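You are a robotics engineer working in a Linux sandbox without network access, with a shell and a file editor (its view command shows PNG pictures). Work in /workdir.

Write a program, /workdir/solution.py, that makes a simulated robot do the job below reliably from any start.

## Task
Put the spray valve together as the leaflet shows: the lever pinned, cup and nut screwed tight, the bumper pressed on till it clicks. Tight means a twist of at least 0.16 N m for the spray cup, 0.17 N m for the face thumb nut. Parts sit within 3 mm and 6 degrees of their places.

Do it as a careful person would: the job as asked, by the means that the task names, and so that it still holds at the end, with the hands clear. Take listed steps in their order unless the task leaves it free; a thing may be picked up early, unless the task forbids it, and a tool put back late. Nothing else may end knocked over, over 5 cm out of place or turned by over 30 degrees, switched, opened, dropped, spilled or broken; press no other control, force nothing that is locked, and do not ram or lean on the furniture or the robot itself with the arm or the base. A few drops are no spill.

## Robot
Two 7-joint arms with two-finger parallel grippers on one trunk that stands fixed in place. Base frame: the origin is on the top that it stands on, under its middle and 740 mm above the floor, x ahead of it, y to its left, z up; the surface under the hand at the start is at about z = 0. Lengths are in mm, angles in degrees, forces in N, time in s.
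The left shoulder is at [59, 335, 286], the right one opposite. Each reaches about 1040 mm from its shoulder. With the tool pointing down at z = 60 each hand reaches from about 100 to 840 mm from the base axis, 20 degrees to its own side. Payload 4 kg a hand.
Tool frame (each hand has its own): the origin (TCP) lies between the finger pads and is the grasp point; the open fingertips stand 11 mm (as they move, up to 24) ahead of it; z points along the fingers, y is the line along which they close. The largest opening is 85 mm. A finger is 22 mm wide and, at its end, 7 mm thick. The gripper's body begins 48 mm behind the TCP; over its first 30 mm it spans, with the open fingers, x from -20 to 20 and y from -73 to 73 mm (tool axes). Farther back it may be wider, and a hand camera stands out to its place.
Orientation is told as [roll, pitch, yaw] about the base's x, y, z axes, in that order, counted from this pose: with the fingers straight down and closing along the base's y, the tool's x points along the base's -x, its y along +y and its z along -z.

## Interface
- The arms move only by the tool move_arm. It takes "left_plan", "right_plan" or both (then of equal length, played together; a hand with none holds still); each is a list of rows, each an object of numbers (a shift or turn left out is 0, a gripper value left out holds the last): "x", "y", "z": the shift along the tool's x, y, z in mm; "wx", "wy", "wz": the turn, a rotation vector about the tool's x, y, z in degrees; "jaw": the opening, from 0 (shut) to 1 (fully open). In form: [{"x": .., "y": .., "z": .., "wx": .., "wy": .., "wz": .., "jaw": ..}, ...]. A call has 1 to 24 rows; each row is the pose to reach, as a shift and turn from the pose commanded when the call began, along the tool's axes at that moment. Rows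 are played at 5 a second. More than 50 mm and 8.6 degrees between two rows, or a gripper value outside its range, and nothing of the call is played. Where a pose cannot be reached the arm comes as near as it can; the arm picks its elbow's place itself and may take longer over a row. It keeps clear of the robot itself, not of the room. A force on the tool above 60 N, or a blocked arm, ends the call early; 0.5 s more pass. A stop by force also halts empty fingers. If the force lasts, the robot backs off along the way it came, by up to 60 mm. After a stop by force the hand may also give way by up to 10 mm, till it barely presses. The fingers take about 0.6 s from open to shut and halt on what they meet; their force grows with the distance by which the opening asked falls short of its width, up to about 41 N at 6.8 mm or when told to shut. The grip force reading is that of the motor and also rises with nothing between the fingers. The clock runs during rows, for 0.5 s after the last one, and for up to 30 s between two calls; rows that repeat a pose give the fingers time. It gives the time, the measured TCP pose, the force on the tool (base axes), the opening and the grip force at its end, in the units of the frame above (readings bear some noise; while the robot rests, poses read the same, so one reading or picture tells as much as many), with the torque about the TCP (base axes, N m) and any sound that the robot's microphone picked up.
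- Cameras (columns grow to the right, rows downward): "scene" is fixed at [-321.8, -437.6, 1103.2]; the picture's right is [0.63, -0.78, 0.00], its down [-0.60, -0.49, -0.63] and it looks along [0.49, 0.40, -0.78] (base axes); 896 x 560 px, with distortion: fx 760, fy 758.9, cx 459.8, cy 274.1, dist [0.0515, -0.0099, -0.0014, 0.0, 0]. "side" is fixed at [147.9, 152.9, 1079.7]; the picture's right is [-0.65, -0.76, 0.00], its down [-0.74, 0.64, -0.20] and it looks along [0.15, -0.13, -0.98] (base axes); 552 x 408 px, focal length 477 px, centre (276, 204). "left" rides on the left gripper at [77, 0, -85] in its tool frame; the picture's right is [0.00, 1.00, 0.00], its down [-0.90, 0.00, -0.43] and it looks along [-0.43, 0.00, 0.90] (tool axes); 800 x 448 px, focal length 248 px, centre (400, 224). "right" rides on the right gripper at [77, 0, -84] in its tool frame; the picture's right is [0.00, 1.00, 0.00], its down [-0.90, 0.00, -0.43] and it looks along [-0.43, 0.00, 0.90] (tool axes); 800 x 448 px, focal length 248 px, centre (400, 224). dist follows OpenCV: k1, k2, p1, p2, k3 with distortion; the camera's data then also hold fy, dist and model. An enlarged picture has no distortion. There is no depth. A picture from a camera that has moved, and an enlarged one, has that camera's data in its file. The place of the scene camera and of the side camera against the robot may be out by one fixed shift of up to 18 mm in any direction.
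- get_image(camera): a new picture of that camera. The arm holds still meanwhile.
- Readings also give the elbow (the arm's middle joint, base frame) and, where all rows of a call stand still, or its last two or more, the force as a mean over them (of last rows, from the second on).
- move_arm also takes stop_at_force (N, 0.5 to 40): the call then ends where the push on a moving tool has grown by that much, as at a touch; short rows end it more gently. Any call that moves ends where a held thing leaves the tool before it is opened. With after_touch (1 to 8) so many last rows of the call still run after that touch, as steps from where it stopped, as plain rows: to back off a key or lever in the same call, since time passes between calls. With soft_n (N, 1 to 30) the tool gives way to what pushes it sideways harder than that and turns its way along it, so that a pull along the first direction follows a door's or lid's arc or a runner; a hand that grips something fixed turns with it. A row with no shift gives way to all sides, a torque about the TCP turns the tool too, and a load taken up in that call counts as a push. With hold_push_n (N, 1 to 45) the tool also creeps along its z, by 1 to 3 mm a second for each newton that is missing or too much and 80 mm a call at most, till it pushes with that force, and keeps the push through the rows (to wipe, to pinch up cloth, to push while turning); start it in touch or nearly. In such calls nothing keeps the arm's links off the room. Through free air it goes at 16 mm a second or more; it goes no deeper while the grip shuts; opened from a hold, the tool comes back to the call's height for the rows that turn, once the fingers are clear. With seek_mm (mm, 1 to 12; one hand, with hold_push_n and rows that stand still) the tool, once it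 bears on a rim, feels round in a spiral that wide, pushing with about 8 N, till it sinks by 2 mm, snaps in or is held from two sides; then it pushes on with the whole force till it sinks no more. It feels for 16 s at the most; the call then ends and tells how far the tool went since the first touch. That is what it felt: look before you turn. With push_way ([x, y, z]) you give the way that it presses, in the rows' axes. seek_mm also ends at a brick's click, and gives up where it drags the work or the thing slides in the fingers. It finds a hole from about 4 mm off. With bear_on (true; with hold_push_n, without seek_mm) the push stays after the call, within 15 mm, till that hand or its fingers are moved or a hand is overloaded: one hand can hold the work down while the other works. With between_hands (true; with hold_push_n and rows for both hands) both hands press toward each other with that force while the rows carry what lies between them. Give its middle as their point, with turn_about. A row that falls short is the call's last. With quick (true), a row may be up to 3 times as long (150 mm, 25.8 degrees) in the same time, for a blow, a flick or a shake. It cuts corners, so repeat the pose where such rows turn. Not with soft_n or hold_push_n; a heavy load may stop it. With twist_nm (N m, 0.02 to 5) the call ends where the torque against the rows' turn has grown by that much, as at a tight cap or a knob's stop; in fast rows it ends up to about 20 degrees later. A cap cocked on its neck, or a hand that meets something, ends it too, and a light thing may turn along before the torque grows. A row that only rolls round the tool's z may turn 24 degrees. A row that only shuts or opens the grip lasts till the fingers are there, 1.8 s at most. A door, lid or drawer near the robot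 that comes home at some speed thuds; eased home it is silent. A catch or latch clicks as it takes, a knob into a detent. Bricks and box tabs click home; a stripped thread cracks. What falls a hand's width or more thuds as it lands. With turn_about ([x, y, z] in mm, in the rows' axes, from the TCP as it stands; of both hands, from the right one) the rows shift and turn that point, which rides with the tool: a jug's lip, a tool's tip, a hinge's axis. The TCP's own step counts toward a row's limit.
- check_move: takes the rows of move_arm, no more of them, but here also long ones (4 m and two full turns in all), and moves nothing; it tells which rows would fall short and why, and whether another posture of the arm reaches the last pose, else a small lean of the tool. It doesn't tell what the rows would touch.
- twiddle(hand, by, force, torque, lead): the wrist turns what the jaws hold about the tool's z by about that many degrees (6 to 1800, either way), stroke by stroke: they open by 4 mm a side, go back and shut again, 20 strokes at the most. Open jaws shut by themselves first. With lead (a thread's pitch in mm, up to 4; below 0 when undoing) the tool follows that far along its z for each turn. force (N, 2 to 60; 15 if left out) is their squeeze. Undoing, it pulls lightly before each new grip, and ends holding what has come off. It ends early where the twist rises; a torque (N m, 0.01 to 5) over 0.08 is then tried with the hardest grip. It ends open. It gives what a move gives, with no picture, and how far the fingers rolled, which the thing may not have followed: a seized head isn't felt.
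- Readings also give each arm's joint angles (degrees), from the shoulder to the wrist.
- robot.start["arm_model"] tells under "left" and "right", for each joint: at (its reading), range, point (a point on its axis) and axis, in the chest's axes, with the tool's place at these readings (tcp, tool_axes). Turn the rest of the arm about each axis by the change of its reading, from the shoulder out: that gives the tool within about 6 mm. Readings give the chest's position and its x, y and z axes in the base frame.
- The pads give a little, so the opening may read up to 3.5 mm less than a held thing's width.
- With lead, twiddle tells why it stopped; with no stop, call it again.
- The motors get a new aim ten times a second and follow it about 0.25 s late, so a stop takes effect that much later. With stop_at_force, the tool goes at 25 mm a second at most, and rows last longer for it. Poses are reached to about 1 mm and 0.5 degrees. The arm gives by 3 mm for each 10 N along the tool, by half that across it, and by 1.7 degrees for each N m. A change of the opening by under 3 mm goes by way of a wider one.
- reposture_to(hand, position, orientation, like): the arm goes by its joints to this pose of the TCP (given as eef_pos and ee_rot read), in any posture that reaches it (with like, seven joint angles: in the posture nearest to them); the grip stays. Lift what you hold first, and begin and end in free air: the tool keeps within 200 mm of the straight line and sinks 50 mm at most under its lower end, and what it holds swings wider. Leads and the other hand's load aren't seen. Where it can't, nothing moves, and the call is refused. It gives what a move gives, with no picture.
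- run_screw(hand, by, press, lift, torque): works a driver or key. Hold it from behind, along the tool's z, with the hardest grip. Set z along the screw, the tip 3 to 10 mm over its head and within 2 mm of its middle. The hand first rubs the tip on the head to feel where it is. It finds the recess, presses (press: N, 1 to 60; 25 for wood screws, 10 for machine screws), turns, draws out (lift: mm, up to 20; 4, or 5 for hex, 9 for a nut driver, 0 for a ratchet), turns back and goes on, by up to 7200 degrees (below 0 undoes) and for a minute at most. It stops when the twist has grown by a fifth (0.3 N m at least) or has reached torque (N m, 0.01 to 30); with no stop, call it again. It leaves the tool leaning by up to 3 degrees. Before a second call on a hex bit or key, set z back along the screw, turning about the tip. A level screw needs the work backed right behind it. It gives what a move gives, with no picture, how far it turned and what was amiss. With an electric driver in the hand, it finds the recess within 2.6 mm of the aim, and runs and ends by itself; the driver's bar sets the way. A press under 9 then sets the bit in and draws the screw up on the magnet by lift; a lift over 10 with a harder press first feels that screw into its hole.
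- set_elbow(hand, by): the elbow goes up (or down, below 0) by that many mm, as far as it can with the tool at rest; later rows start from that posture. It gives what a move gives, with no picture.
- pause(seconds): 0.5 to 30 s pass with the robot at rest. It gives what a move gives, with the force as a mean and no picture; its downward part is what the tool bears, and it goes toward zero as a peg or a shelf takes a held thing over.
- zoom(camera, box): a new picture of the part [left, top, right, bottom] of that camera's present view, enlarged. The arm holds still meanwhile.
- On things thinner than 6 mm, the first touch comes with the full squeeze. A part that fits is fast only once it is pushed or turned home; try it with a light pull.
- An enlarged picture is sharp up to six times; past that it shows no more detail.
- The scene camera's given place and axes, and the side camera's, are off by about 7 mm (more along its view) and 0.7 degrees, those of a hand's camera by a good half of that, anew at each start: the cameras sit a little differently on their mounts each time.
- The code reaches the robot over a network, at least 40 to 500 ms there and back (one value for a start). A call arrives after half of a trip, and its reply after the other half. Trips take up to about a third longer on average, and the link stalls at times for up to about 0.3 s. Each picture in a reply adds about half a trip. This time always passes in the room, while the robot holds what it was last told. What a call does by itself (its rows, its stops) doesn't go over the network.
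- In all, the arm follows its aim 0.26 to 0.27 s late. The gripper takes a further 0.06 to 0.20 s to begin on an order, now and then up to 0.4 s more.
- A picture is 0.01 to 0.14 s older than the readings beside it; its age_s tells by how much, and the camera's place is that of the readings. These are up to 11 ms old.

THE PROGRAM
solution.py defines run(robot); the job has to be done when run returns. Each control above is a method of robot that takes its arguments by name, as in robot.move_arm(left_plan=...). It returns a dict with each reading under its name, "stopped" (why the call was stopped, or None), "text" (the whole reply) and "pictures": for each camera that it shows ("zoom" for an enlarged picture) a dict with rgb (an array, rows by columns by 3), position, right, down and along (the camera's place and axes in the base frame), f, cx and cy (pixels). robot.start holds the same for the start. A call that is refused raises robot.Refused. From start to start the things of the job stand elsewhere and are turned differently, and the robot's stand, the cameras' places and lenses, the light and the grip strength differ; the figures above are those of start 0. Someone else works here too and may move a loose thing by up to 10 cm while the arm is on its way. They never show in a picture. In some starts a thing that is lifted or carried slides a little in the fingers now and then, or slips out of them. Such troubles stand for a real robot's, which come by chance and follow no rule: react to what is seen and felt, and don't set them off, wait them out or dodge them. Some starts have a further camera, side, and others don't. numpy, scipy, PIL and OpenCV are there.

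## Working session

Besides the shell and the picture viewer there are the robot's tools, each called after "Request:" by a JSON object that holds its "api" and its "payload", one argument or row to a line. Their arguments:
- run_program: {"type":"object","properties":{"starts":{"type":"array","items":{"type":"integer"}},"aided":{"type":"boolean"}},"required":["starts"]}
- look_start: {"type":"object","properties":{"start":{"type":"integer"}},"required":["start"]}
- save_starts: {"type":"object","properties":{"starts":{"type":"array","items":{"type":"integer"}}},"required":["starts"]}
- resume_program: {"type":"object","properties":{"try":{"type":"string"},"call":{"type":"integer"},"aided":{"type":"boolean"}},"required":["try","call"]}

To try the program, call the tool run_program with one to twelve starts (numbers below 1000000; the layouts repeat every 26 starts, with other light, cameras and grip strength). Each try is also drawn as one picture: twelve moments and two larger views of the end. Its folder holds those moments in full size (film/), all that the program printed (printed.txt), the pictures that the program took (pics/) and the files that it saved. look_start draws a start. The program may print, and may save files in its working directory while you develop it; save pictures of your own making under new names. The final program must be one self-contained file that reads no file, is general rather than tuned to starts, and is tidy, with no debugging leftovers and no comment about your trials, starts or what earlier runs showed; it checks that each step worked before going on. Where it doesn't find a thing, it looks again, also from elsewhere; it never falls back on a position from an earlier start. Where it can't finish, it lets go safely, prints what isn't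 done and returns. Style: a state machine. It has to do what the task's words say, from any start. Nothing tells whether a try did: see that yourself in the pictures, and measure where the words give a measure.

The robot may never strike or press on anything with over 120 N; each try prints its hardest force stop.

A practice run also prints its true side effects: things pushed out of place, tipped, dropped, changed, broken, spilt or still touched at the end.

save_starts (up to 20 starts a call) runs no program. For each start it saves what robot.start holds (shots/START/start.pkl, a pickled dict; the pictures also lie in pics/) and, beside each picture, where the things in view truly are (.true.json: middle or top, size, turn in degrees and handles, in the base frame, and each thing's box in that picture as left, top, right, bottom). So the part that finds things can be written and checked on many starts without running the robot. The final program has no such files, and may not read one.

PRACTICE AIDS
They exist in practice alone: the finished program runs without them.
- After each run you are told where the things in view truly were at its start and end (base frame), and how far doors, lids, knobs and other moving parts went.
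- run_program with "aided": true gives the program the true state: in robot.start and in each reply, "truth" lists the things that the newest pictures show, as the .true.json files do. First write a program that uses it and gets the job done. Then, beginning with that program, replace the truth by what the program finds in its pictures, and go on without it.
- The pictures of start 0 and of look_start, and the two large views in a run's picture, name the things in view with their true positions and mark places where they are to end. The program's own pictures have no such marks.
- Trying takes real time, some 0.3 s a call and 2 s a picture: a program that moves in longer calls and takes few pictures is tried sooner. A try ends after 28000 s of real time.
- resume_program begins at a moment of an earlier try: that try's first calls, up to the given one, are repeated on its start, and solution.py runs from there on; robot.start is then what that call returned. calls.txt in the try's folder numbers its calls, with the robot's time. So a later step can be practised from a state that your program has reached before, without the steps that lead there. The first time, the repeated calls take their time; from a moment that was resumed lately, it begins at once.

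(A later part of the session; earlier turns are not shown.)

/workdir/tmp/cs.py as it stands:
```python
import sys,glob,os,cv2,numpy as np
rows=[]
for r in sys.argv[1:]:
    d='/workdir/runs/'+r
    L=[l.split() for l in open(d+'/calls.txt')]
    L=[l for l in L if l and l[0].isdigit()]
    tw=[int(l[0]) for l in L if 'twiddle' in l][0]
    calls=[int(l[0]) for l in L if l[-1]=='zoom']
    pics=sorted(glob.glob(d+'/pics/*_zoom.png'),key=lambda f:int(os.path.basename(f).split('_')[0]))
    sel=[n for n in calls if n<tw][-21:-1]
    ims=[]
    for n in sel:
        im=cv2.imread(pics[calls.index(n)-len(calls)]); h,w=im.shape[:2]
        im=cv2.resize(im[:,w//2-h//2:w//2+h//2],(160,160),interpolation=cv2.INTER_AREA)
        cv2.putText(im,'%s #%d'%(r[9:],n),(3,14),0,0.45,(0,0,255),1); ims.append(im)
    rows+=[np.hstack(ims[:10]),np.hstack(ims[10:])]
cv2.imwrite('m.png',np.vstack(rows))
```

Request:
{"api": "run_program", "payload": {
  "starts": [84,98,96,92,100,4273,51234,860417]
}}

```text
start 84: the program ran to its end; ended at 1249 s after 544 calls; force stops 0; side effects: none; picture: runs/068_start84/film.png
truly, at the start (base frame, mm): spray valve body middle [249.0, 106.0, 90.0], turned -146.0 degrees; hold-open ring middle [358.0, 453.0, 15.0], turned -91.0 degrees; valve cartridge middle [235.0, 337.0, 19.0], turned -1.0 degrees; squeeze lever middle [286.0, -172.0, 20.0], turned -77.0 degrees; pivot pin middle [244.0, 445.0, 18.0], turned -91.0 degrees; mesh strainer middle [531.0, 400.0, 7.0], turned 152.0 degrees; flow restrictor middle [174.0, 292.0, 9.0], turned -109.0 degrees; face gasket middle [333.0, -274.0, 15.0], turned -77.0 degrees; spray face middle [451.0, 14.0, 6.0], turned 62.0 degrees; spray cup middle [195.0, -270.0,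 27.0], turned -128.0 degrees; face thumb nut middle [261.0, -45.0, 8.0], turned 6.0 degrees; rubber bumper middle [418.0, 183.0, 11.0], turned -43.0 degrees; spray valve leaflet middle [625.0, 110.0, 133.0], turned -90.0 degrees; grey parts tray middle [330.0, -218.0, 7.0], turned -77.0 degrees; grey parts tray middle [327.0, 393.0, 9.0], turned -91.0 degrees
truly, at the end (base frame, mm): spray valve body middle [255.0, 146.0, 90.0], turned -7.0 degrees; hold-open ring middle [255.0, 146.0, 22.0], turned 114.0 degrees; valve cartridge middle [277.0, 143.0, 130.0], turned 180.0 degrees; squeeze lever middle [301.0, 140.0, 104.0], turned -7.0 degrees; pivot pin middle [292.0, 134.0, 158.0], turned -7.0 degrees; mesh strainer middle [255.0, 145.0, 163.0], turned 147.0 degrees; flow restrictor middle [255.0, 145.0, 175.0], turned -142.0 degrees; face gasket middle [255.0, 146.0, 190.0], turned -135.0 degrees; spray face middle [255.0, 146.0, 198.0], turned 55.0 degrees; spray cup middle [255.0, 146.0, 191.0], turned -93.0 degrees; face thumb nut middle [255.0, 146.0, 212.0], turned -46.0 degrees; rubber bumper middle [255.0, 146.0, 195.0], turned -40.0 degrees; grey parts tray middle [327.0, 393.0, 9.0], turned -91.0 degrees
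In centre_ring: the ring lay 2.6 mm off
In pin_lever: the lever does not go between the hinge's ears
The spray valve is put together.

start 98: the program ran to its end; ended at 1176 s after 527 calls; force stops 0; side effects: none; picture: runs/068_start98/film.png
truly, at the start (base frame, mm): spray valve body middle [391.0, 54.0, 90.0], turned -79.0 degrees; hold-open ring middle [370.0, 415.0, 15.0], turned -90.0 degrees; valve cartridge middle [249.0, 298.0, 19.0], turned 0.0 degrees; squeeze lever middle [308.0, -179.0, 20.0], turned -90.0 degrees; pivot pin middle [256.0, 405.0, 18.0], turned -90.0 degrees; mesh strainer middle [183.0, 472.0, 11.0], turned 12.0 degrees; flow restrictor middle [316.0, 260.0, 9.0], turned -180.0 degrees; face gasket middle [330.0, -290.0, 15.0], turned -90.0 degrees; spray face middle [263.0, -308.0, 10.0], turned 135.0 degrees; spray cup middle [195.0, -228.0, 27.0], turned 68.0 degrees; face thumb nut middle [202.0, -313.0, 12.0], turned -56.0 degrees; rubber bumper middle [233.0, 193.0, 11.0], turned -44.0 degrees; spray valve leaflet middle [626.0, 86.0, 133.0], turned -90.0 degrees; grey parts tray middle [340.0, -235.0, 7.0], turned -90.0 degrees; grey parts tray middle [340.0, 355.0, 9.0], turned -90.0 degrees
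truly, at the end (base frame, mm): spray valve body middle [360.0, 39.0, 90.0], turned 0.0 degrees; hold-open ring middle [359.0, 40.0, 22.0], turned -56.0 degrees; valve cartridge middle [382.0, 39.0, 130.0], turned -155.0 degrees; squeeze lever middle [406.0, 39.0, 104.0], turned 0.0 degrees; pivot pin middle [398.0, 32.0, 158.0], turned 0.0 degrees; mesh strainer middle [359.0, 38.0, 163.0], turned 53.0 degrees; flow restrictor middle [360.0, 39.0, 175.0], turned 179.0 degrees; face gasket middle [360.0, 39.0, 190.0], turned -135.0 degrees; spray face middle [360.0, 39.0, 198.0], turned 152.0 degrees; spray cup middle [360.0, 39.0, 191.0], turned 135.0 degrees; face thumb nut middle [360.0, 39.0, 212.0], turned -29.0 degrees; rubber bumper middle [360.0, 39.0, 195.0], turned -163.0 degrees; grey parts tray middle [340.0, 355.0, 9.0], turned -90.0 degrees
The spray valve is put together.

start 96: the program ran to its end; ended at 984 s after 449 calls; force stops 0; side effects: none; picture: runs/068_start96/film.png
truly, at the start (base frame, mm): spray valve body middle [317.0, 113.0, 90.0], turned 73.0 degrees; hold-open ring middle [415.0, 430.0, 15.0], turned -95.0 degrees; valve cartridge middle [284.0, 324.0, 19.0], turned -5.0 degrees; squeeze lever middle [358.0, -179.0, 20.0], turned -90.0 degrees; pivot pin middle [301.0, 430.0, 18.0], turned -95.0 degrees; mesh strainer middle [496.0, 478.0, 11.0], turned -79.0 degrees; flow restrictor middle [601.0, 304.0, 5.0], turned 70.0 degrees; face gasket middle [380.0, -290.0, 15.0], turned -90.0 degrees; spray face middle [471.0, -35.0, 6.0], turned -80.0 degrees; spray cup middle [245.0, -331.0, 27.0], turned -158.0 degrees; face thumb nut middle [330.0, -271.0, 12.0], turned 66.0 degrees; rubber bumper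 middle [514.0, 83.0, 11.0], turned 41.0 degrees; grey parts tray middle [380.0, 373.0, 9.0], turned -95.0 degrees; grey parts tray middle [390.0, -235.0, 7.0], turned -90.0 degrees; spray valve leaflet middle [675.0, 60.0, 133.0], turned -90.0 degrees
truly, at the end (base frame, mm): spray valve body middle [340.0, 81.0, 90.0], turned 1.0 degrees; hold-open ring middle [340.0, 80.0, 22.0], turned -118.0 degrees; valve cartridge middle [362.0, 81.0, 130.0], turned 172.0 degrees; squeeze lever middle [386.0, 81.0, 104.0], turned 1.0 degrees; pivot pin middle [378.0, 74.0, 158.0], turned 1.0 degrees; mesh strainer middle [340.0, 80.0, 163.0], turned 166.0 degrees; face gasket middle [340.0, 81.0, 190.0], turned -126.0 degrees; spray face middle [340.0, 81.0, 198.0], turned -91.0 degrees; spray cup middle [340.0, 81.0, 191.0], turned -35.0 degrees; face thumb nut middle [340.0, 81.0, 212.0], turned -59.0 degrees; rubber bumper middle [340.0, 81.0, 195.0], turned -47.0 degrees; grey parts tray middle [375.0, 371.0, 9.0], turned -95.0 degrees; red tape gun middle [298.0, 760.0, 29.0], turned 0.0 degrees
truly, parts that move: brown carton right wall turns from 90 (shut) to 0 (open) degrees: 2 at the start, 2 to 2 on the way, 2 at the end
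The spray valve is put together.

start 92: the program ran to its end; ended at 1164 s after 492 calls; force stops 0; side effects: none; picture: runs/068_start92/film.png
truly, at the start (base frame, mm): spray valve body middle [190.0, 94.0, 90.0], turned -50.0 degrees; hold-open ring middle [320.0, 415.0, 15.0], turned -90.0 degrees; valve cartridge middle [199.0, 298.0, 19.0], turned 0.0 degrees; squeeze lever middle [257.0, -179.0, 20.0], turned -90.0 degrees; pivot pin middle [206.0, 405.0, 18.0], turned -90.0 degrees; mesh strainer middle [326.0, 26.0, 7.0], turned 32.0 degrees; flow restrictor middle [181.0, 542.0, 5.0], turned 170.0 degrees; face gasket middle [280.0, -290.0, 15.0], turned -90.0 degrees; spray face middle [199.0, -63.0, 6.0], turned 65.0 degrees; spray cup middle [76.0, -88.0, 23.0], turned 30.0 degrees; face thumb nut middle [175.0, -298.0, 12.0], turned -24.0 degrees; rubber bumper middle [386.0, 170.0, 11.0], turned 61.0 degrees; spray valve leaflet middle [575.0, 60.0, 133.0], turned -90.0 degrees; grey parts tray middle [290.0, 355.0, 9.0], turned -90.0 degrees; grey parts tray middle [290.0, -235.0, 7.0], turned -90.0 degrees
truly, at the end (base frame, mm): spray valve body middle [237.0, 137.0, 90.0], turned 0.0 degrees; hold-open ring middle [237.0, 139.0, 22.0], turned 125.0 degrees; valve cartridge middle [259.0, 137.0, 130.0], turned -165.0 degrees; squeeze lever middle [284.0, 137.0, 104.0], turned 0.0 degrees; pivot pin middle [275.0, 131.0, 158.0], turned 0.0 degrees; mesh strainer middle [237.0, 137.0, 163.0], turned 5.0 degrees; flow restrictor middle [237.0, 137.0, 175.0], turned 75.0 degrees; face gasket middle [237.0, 137.0, 190.0], turned -52.0 degrees; spray face middle [237.0, 137.0, 198.0], turned 101.0 degrees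; spray cup middle [237.0, 137.0, 191.0], turned -50.0 degrees; face thumb nut middle [237.0, 137.0, 212.0], turned 23.0 degrees; rubber bumper middle [237.0, 137.0, 195.0], turned 72.0 degrees; grey parts tray middle [290.0, 355.0, 9.0], turned -90.0 degrees
truly, parts that move: brown carton right wall turns from 90 (shut) to 0 (open) degrees: 2 at the start, 2 to 2 on the way, 2 at the end; brown carton right top flap turns from 90 (shut) to 0 (open) degrees: -0 at the start, -0 to -0 on the way, -0 at the end; brown carton right bottom flap turns from 90 (shut) to 0 (open) degrees: -0 at the start, -0 to -0 on the way, -0 at the end
The spray valve is put together.

start 100: the program ran to its end; ended at 1271 s after 470 calls; force stops 0; side effects: none; picture: runs/068_start100/film.png
truly, at the start (base frame, mm): spray valve body middle [333.0, -25.0, 90.0], turned -71.0 degrees; hold-open ring middle [408.0, 301.0, 15.0], turned -94.0 degrees; valve cartridge middle [279.0, 193.0, 19.0], turned -4.0 degrees; squeeze lever middle [358.0, -279.0, 20.0], turned -90.0 degrees; pivot pin middle [293.0, 299.0, 18.0], turned -94.0 degrees; mesh strainer middle [278.0, 364.0, 11.0], turned -125.0 degrees; flow restrictor middle [231.0, 315.0, 9.0], turned -88.0 degrees; face gasket middle [380.0, -390.0, 15.0], turned -90.0 degrees; spray face middle [386.0, -159.0, 6.0], turned 119.0 degrees; spray cup middle [196.0, -177.0, 23.0], turned -38.0 degrees; face thumb nut middle [307.0, -149.0, 8.0], turned 43.0 degrees; rubber bumper middle [463.0, 20.0, 11.0], turned 86.0 degrees; grey parts tray middle [390.0, -335.0, 7.0], turned -90.0 degrees; spray valve leaflet middle [675.0, -40.0, 133.0], turned -90.0 degrees; grey parts tray middle [373.0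, 243.0, 9.0], turned -94.0 degrees
truly, at the end (base frame, mm): spray valve body middle [321.0, 21.0, 90.0], turned 0.0 degrees; hold-open ring middle [320.0, 21.0, 22.0], turned -118.0 degrees; valve cartridge middle [343.0, 21.0, 130.0], turned -176.0 degrees; squeeze lever middle [367.0, 21.0, 104.0], turned 0.0 degrees; pivot pin middle [359.0, 14.0, 158.0], turned 0.0 degrees; mesh strainer middle [320.0, 21.0, 163.0], turned -105.0 degrees; flow restrictor middle [320.0, 21.0, 175.0], turned -120.0 degrees; face gasket middle [320.0, 21.0, 190.0], turned 8.0 degrees; spray face middle [320.0, 21.0, 198.0], turned 124.0 degrees; spray cup middle [321.0, 21.0, 191.0], turned 173.0 degrees; face thumb nut middle [321.0, 21.0, 212.0], turned -124.0 degrees; rubber bumper middle [321.0, 21.0, 195.0], turned -4.0 degrees; red tape gun middle [298.0, 660.0, 29.0], turned 0.0 degrees; grey parts tray middle [390.0, -335.0, 7.0], turned -90.0 degrees; grey parts tray middle [373.0, 243.0, 9.0], turned -94.0 degrees
In centre_ring: the ring lay 2.7 mm off
The spray valve is put together.

start 4273: the program ran to its end; ended at 1067 s after 481 calls; force stops 0; side effects: none; picture: runs/068_start4273/film.png
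truly, at the start (base frame, mm): spray valve body middle [282.0, 35.0, 90.0], turned -48.0 degrees; hold-open ring middle [420.0, 365.0, 15.0], turned -90.0 degrees; valve cartridge middle [299.0, 248.0, 19.0], turned 0.0 degrees; squeeze lever middle [358.0, -229.0, 20.0], turned -90.0 degrees; pivot pin middle [306.0, 355.0, 18.0], turned -90.0 degrees; mesh strainer middle [503.0, 27.0, 7.0], turned -126.0 degrees; flow restrictor middle [408.0, 446.0, 5.0], turned 67.0 degrees; face gasket middle [380.0, -340.0, 15.0], turned -90.0 degrees; spray face middle [469.0, -44.0, 6.0], turned -84.0 degrees; spray cup middle [478.0, -345.0, 27.0], turned 101.0 degrees; face thumb nut middle [464.0, 83.0, 8.0], turned 167.0 degrees; rubber bumper middle [524.0, 386.0, 15.0], turned -133.0 degrees; grey parts tray middle [390.0, -285.0, 7.0], turned -90.0 degrees; grey parts tray middle [390.0, 305.0, 9.0], turned -90.0 degrees; spray valve leaflet middle [675.0, 10.0, 133.0], turned -90.0 degrees
truly, at the end (base frame, mm): spray valve body middle [320.0, 63.0, 90.0], turned -11.0 degrees; hold-open ring middle [319.0, 64.0, 22.0], turned -136.0 degrees; valve cartridge middle [341.0, 59.0, 130.0], turned 176.0 degrees; squeeze lever middle [365.0, 54.0, 104.0], turned -11.0 degrees; pivot pin middle [356.0, 49.0, 158.0], turned -11.0 degrees; mesh strainer middle [320.0, 64.0, 163.0], turned 134.0 degrees; flow restrictor middle [320.0, 64.0, 175.0], turned -55.0 degrees; face gasket middle [320.0, 63.0, 190.0], turned -28.0 degrees; spray face middle [320.0, 64.0, 198.0], turned -56.0 degrees; spray cup middle [320.0, 63.0, 191.0], turned -36.0 degrees; face thumb nut middle [320.0, 63.0, 212.0], turned 120.0 degrees; rubber bumper middle [320.0, 63.0, 195.0],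 turned 36.0 degrees; red tape gun middle [298.0, 710.0, 29.0], turned 0.0 degrees; grey parts tray middle [390.0, 305.0, 9.0], turned -90.0 degrees; grey parts tray middle [390.0, -285.0, 7.0], turned -90.0 degrees
truly, parts that move: brown carton right wall turns from 90 (shut) to 0 (open) degrees: 2 at the start, 2 to 2 on the way, 2 at the end; brown carton back top flap turns from 90 (shut) to 0 (open) degrees: 0 at the start, 0 to 0 on the way, 0 at the end
The spray valve is put together.

start 51234: the program ran to its end; ended at 1176 s after 504 calls; force stops 0; side effects: none; picture: runs/068_start51234/film.png
truly, at the start (base frame, mm): spray valve body middle [190.0, 94.0, 90.0], turned -50.0 degrees; hold-open ring middle [320.0, 415.0, 15.0], turned -90.0 degrees; valve cartridge middle [199.0, 298.0, 19.0], turned 0.0 degrees; squeeze lever middle [257.0, -179.0, 20.0], turned -90.0 degrees; pivot pin middle [206.0, 405.0, 18.0], turned -90.0 degrees; mesh strainer middle [326.0, 26.0, 7.0], turned 32.0 degrees; flow restrictor middle [181.0, 542.0, 5.0], turned 170.0 degrees; face gasket middle [280.0, -290.0, 15.0], turned -90.0 degrees; spray face middle [199.0, -63.0, 6.0], turned 65.0 degrees; spray cup middle [76.0, -88.0, 23.0], turned 30.0 degrees; face thumb nut middle [175.0, -298.0, 12.0], turned -24.0 degrees; rubber bumper middle [386.0, 170.0, 11.0], turned 61.0 degrees; spray valve leaflet middle [575.0, 60.0, 133.0], turned -90.0 degrees; grey parts tray middle [290.0, 355.0, 9.0], turned -90.0 degrees; red tape gun middle [199.0, 760.0, 29.0], turned 0.0 degrees; grey parts tray middle [290.0, -235.0, 7.0], turned -90.0 degrees
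truly, at the end (base frame, mm): spray valve body middle [239.0, 140.0, 90.0], turned 0.0 degrees; hold-open ring middle [238.0, 140.0, 22.0], turned 123.0 degrees; valve cartridge middle [261.0, 140.0, 130.0], turned -172.0 degrees; squeeze lever middle [285.0, 140.0, 104.0], turned 0.0 degrees; pivot pin middle [277.0, 133.0, 158.0], turned 0.0 degrees; mesh strainer middle [239.0, 139.0, 163.0], turned 6.0 degrees; flow restrictor middle [239.0, 139.0, 175.0], turned 73.0 degrees; face gasket middle [238.0, 139.0, 190.0], turned -52.0 degrees; spray face middle [239.0, 139.0, 198.0], turned 102.0 degrees; spray cup middle [239.0, 140.0, 191.0], turned -47.0 degrees; face thumb nut middle [239.0, 140.0, 212.0], turned 17.0 degrees; rubber bumper middle [239.0, 140.0, 195.0], turned 69.0 degrees; grey parts tray middle [290.0, 355.0, 9.0], turned -90.0 degrees
truly, parts that move: brown carton right wall turns from 90 (shut) to 0 (open) degrees: 2 at the start, 2 to 2 on the way, 2 at the end; brown carton right top flap turns from 90 (shut) to 0 (open) degrees: -0 at the start, -0 to -0 on the way, -0 at the end; brown carton right bottom flap turns from 90 (shut) to 0 (open) degrees: -0 at the start, -0 to -0 on the way, -0 at the end
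The spray valve is put together.

start 860417: the program ran to its end; ended at 1276 s after 508 calls; force stops 0; side effects: none; picture: runs/068_start860417/film.png
truly, at the start (base frame, mm): spray valve body middle [460.0, 128.0, 90.0], turned 173.0 degrees; hold-open ring middle [403.0, 532.0, 15.0], turned -92.0 degrees; valve cartridge middle [278.0, 419.0, 19.0], turned -2.0 degrees; squeeze lever middle [358.0, -79.0, 20.0], turned -90.0 degrees; pivot pin middle [288.0, 526.0, 18.0], turned -92.0 degrees; mesh strainer middle [306.0, 193.0, 7.0], turned -90.0 degrees; flow restrictor middle [273.0, 135.0, 5.0], turned 173.0 degrees; face gasket middle [380.0, -190.0, 15.0], turned -90.0 degrees; spray face middle [493.0, -162.0, 10.0], turned 146.0 degrees; spray cup middle [312.0, -157.0, 27.0], turned -84.0 degrees; face thumb nut middle [243.0, -117.0, 12.0], turned -142.0 degrees; rubber bumper middle [362.0, 287.0, 11.0], turned -6.0 degrees; grey parts tray middle [390.0, -135.0, 7.0], turned -90.0 degrees; spray valve leaflet middle [675.0, 160.0, 133.0], turned -90.0 degrees; grey parts tray middle [370.0, 473.0, 9.0], turned -92.0 degrees
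truly, at the end (base frame, mm): spray valve body middle [399.0, 79.0, 90.0], turned -4.0 degrees; hold-open ring middle [399.0, 79.0, 22.0], turned -131.0 degrees; valve cartridge middle [421.0, 78.0, 130.0], turned -94.0 degrees; squeeze lever middle [446.0, 76.0, 104.0], turned -4.0 degrees; pivot pin middle [437.0, 70.0, 158.0], turned -4.0 degrees; mesh strainer middle [400.0, 79.0, 163.0], turned -75.0 degrees; flow restrictor middle [399.0, 79.0, 175.0], turned 164.0 degrees; face gasket middle [400.0, 79.0, 190.0], turned -78.0 degrees; spray face middle [399.0, 80.0, 198.0], turned 133.0 degrees; spray cup middle [399.0, 79.0, 191.0], turned 126.0 degrees; face thumb nut middle [399.0, 79.0, 212.0], turned 53.0 degrees; rubber bumper middle [399.0, 79.0, 195.0], turned -56.0 degrees; grey parts tray middle [370.0, 473.0, 9.0], turned -92.0 degrees
truly, parts that move: brown carton right wall turns from 90 (shut) to 0 (open) degrees: 2 at the start, 2 to 2 on the way, 2 at the end
The spray valve is put together.
```

```bash
cd /workdir/tmp && python cs.py 067_start78 068_start96 && python -c "
import cv2; im=cv2.imread('m.png'); cv2.imwrite('m.png',cv2.resize(im,None,fx=1.2,fy=1.2))"; cd ..; cmp solution.py tmp/solution_067.py && cmp solution.py runs/068_start96/solution.py && echo same; grep -n "NOTE\|truth\|open(\|imwrite\|pickle" solution.py; grep -n "^TWISTS" solution.py
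```

```text
same
2059:TWISTS = (0.25, 0.25, 0.25, 0.25, 0.25, 0.2, 0.2)
```

View /workdir/tmp/m.png

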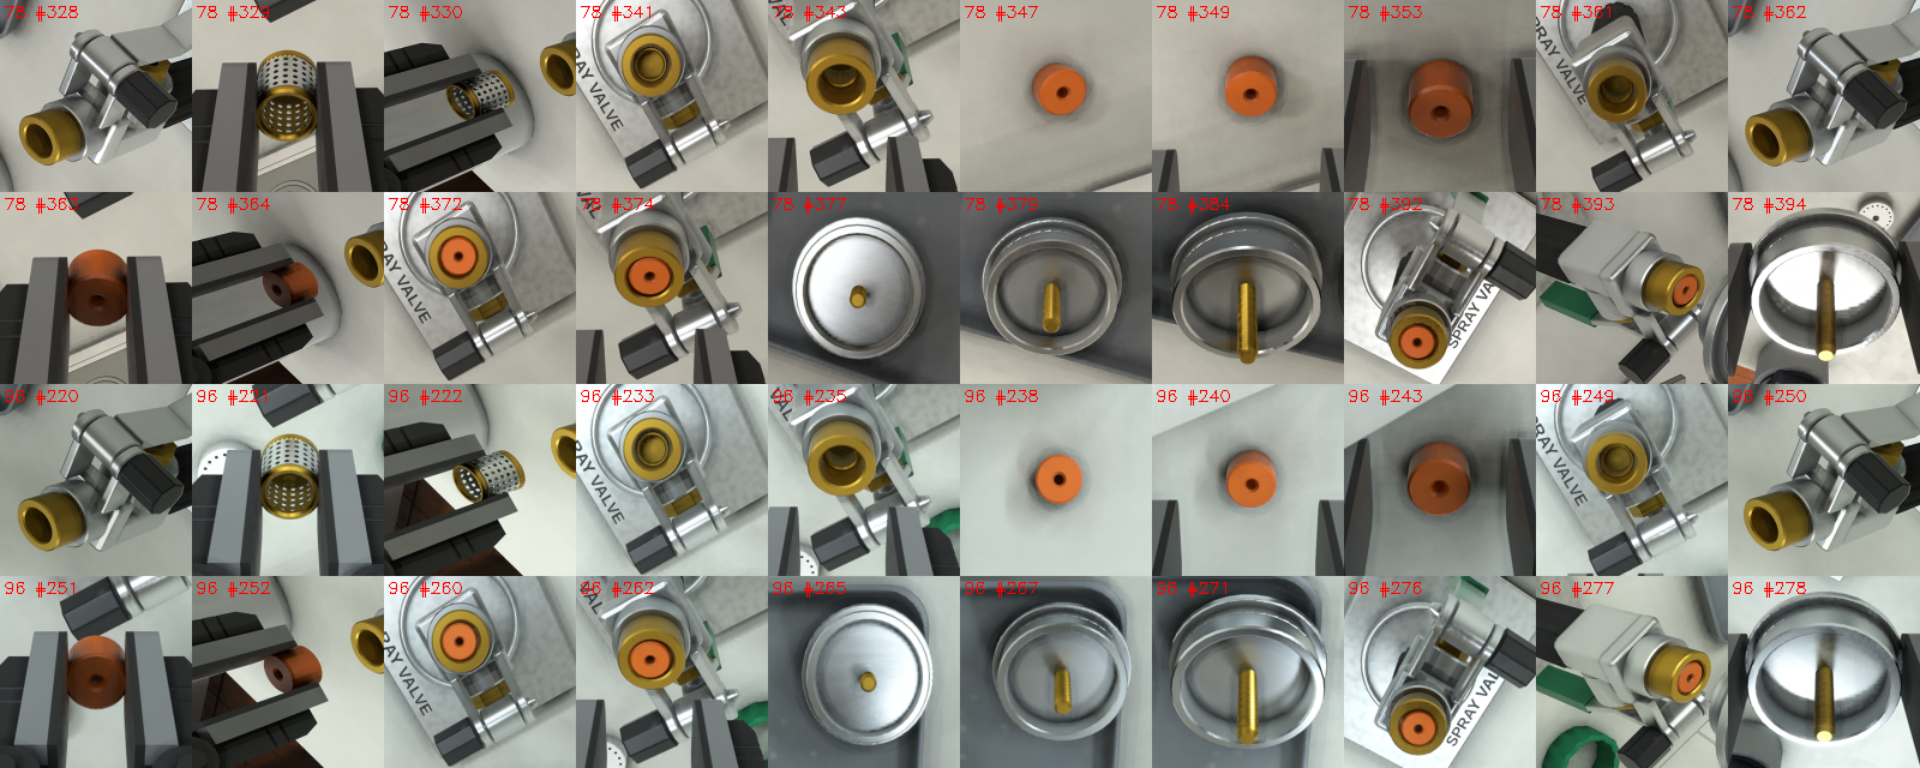

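View /workdir/runs/068_start96/film.png

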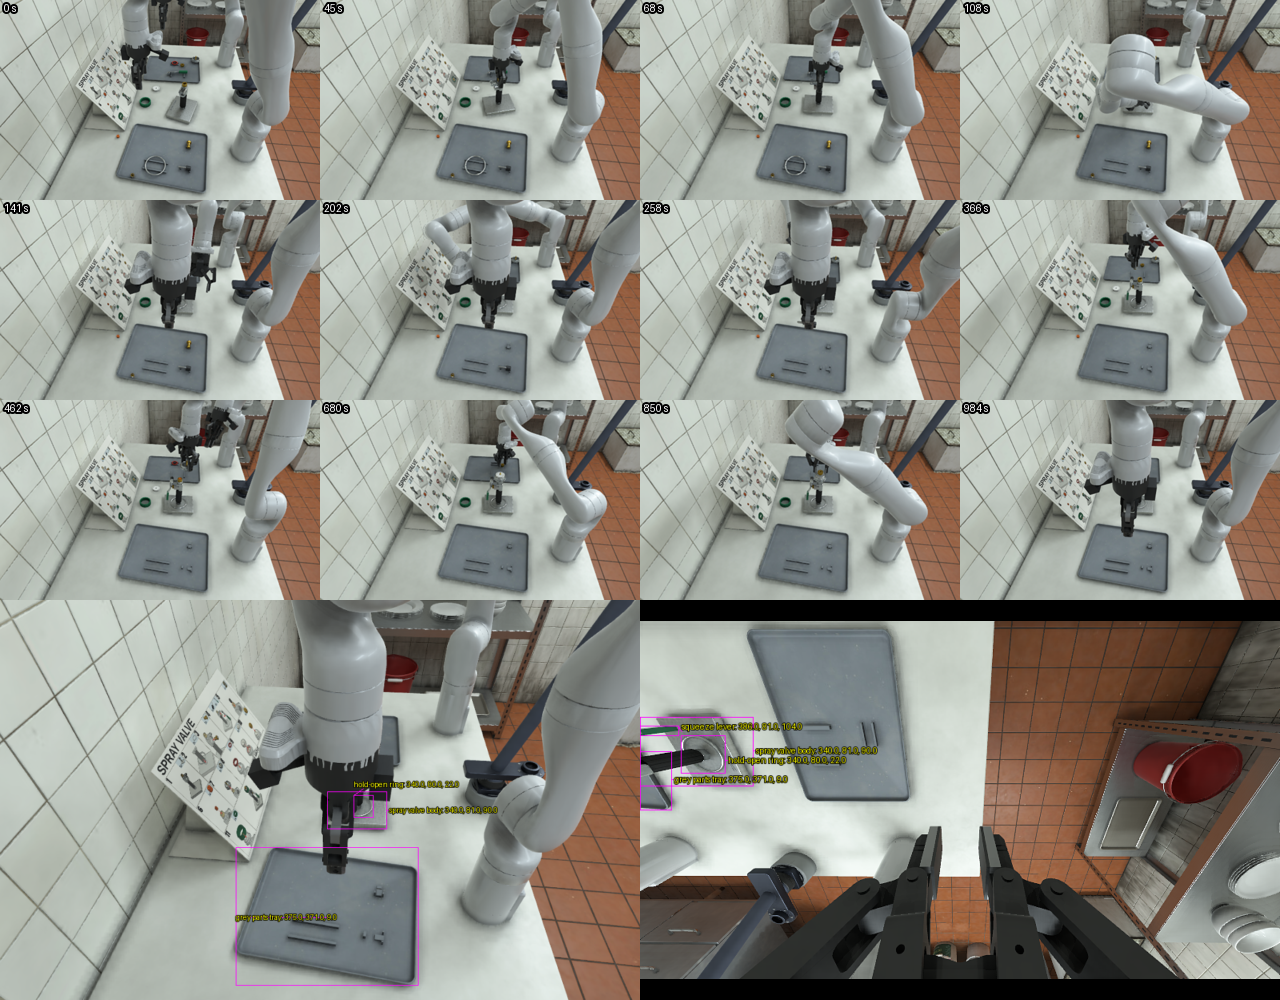

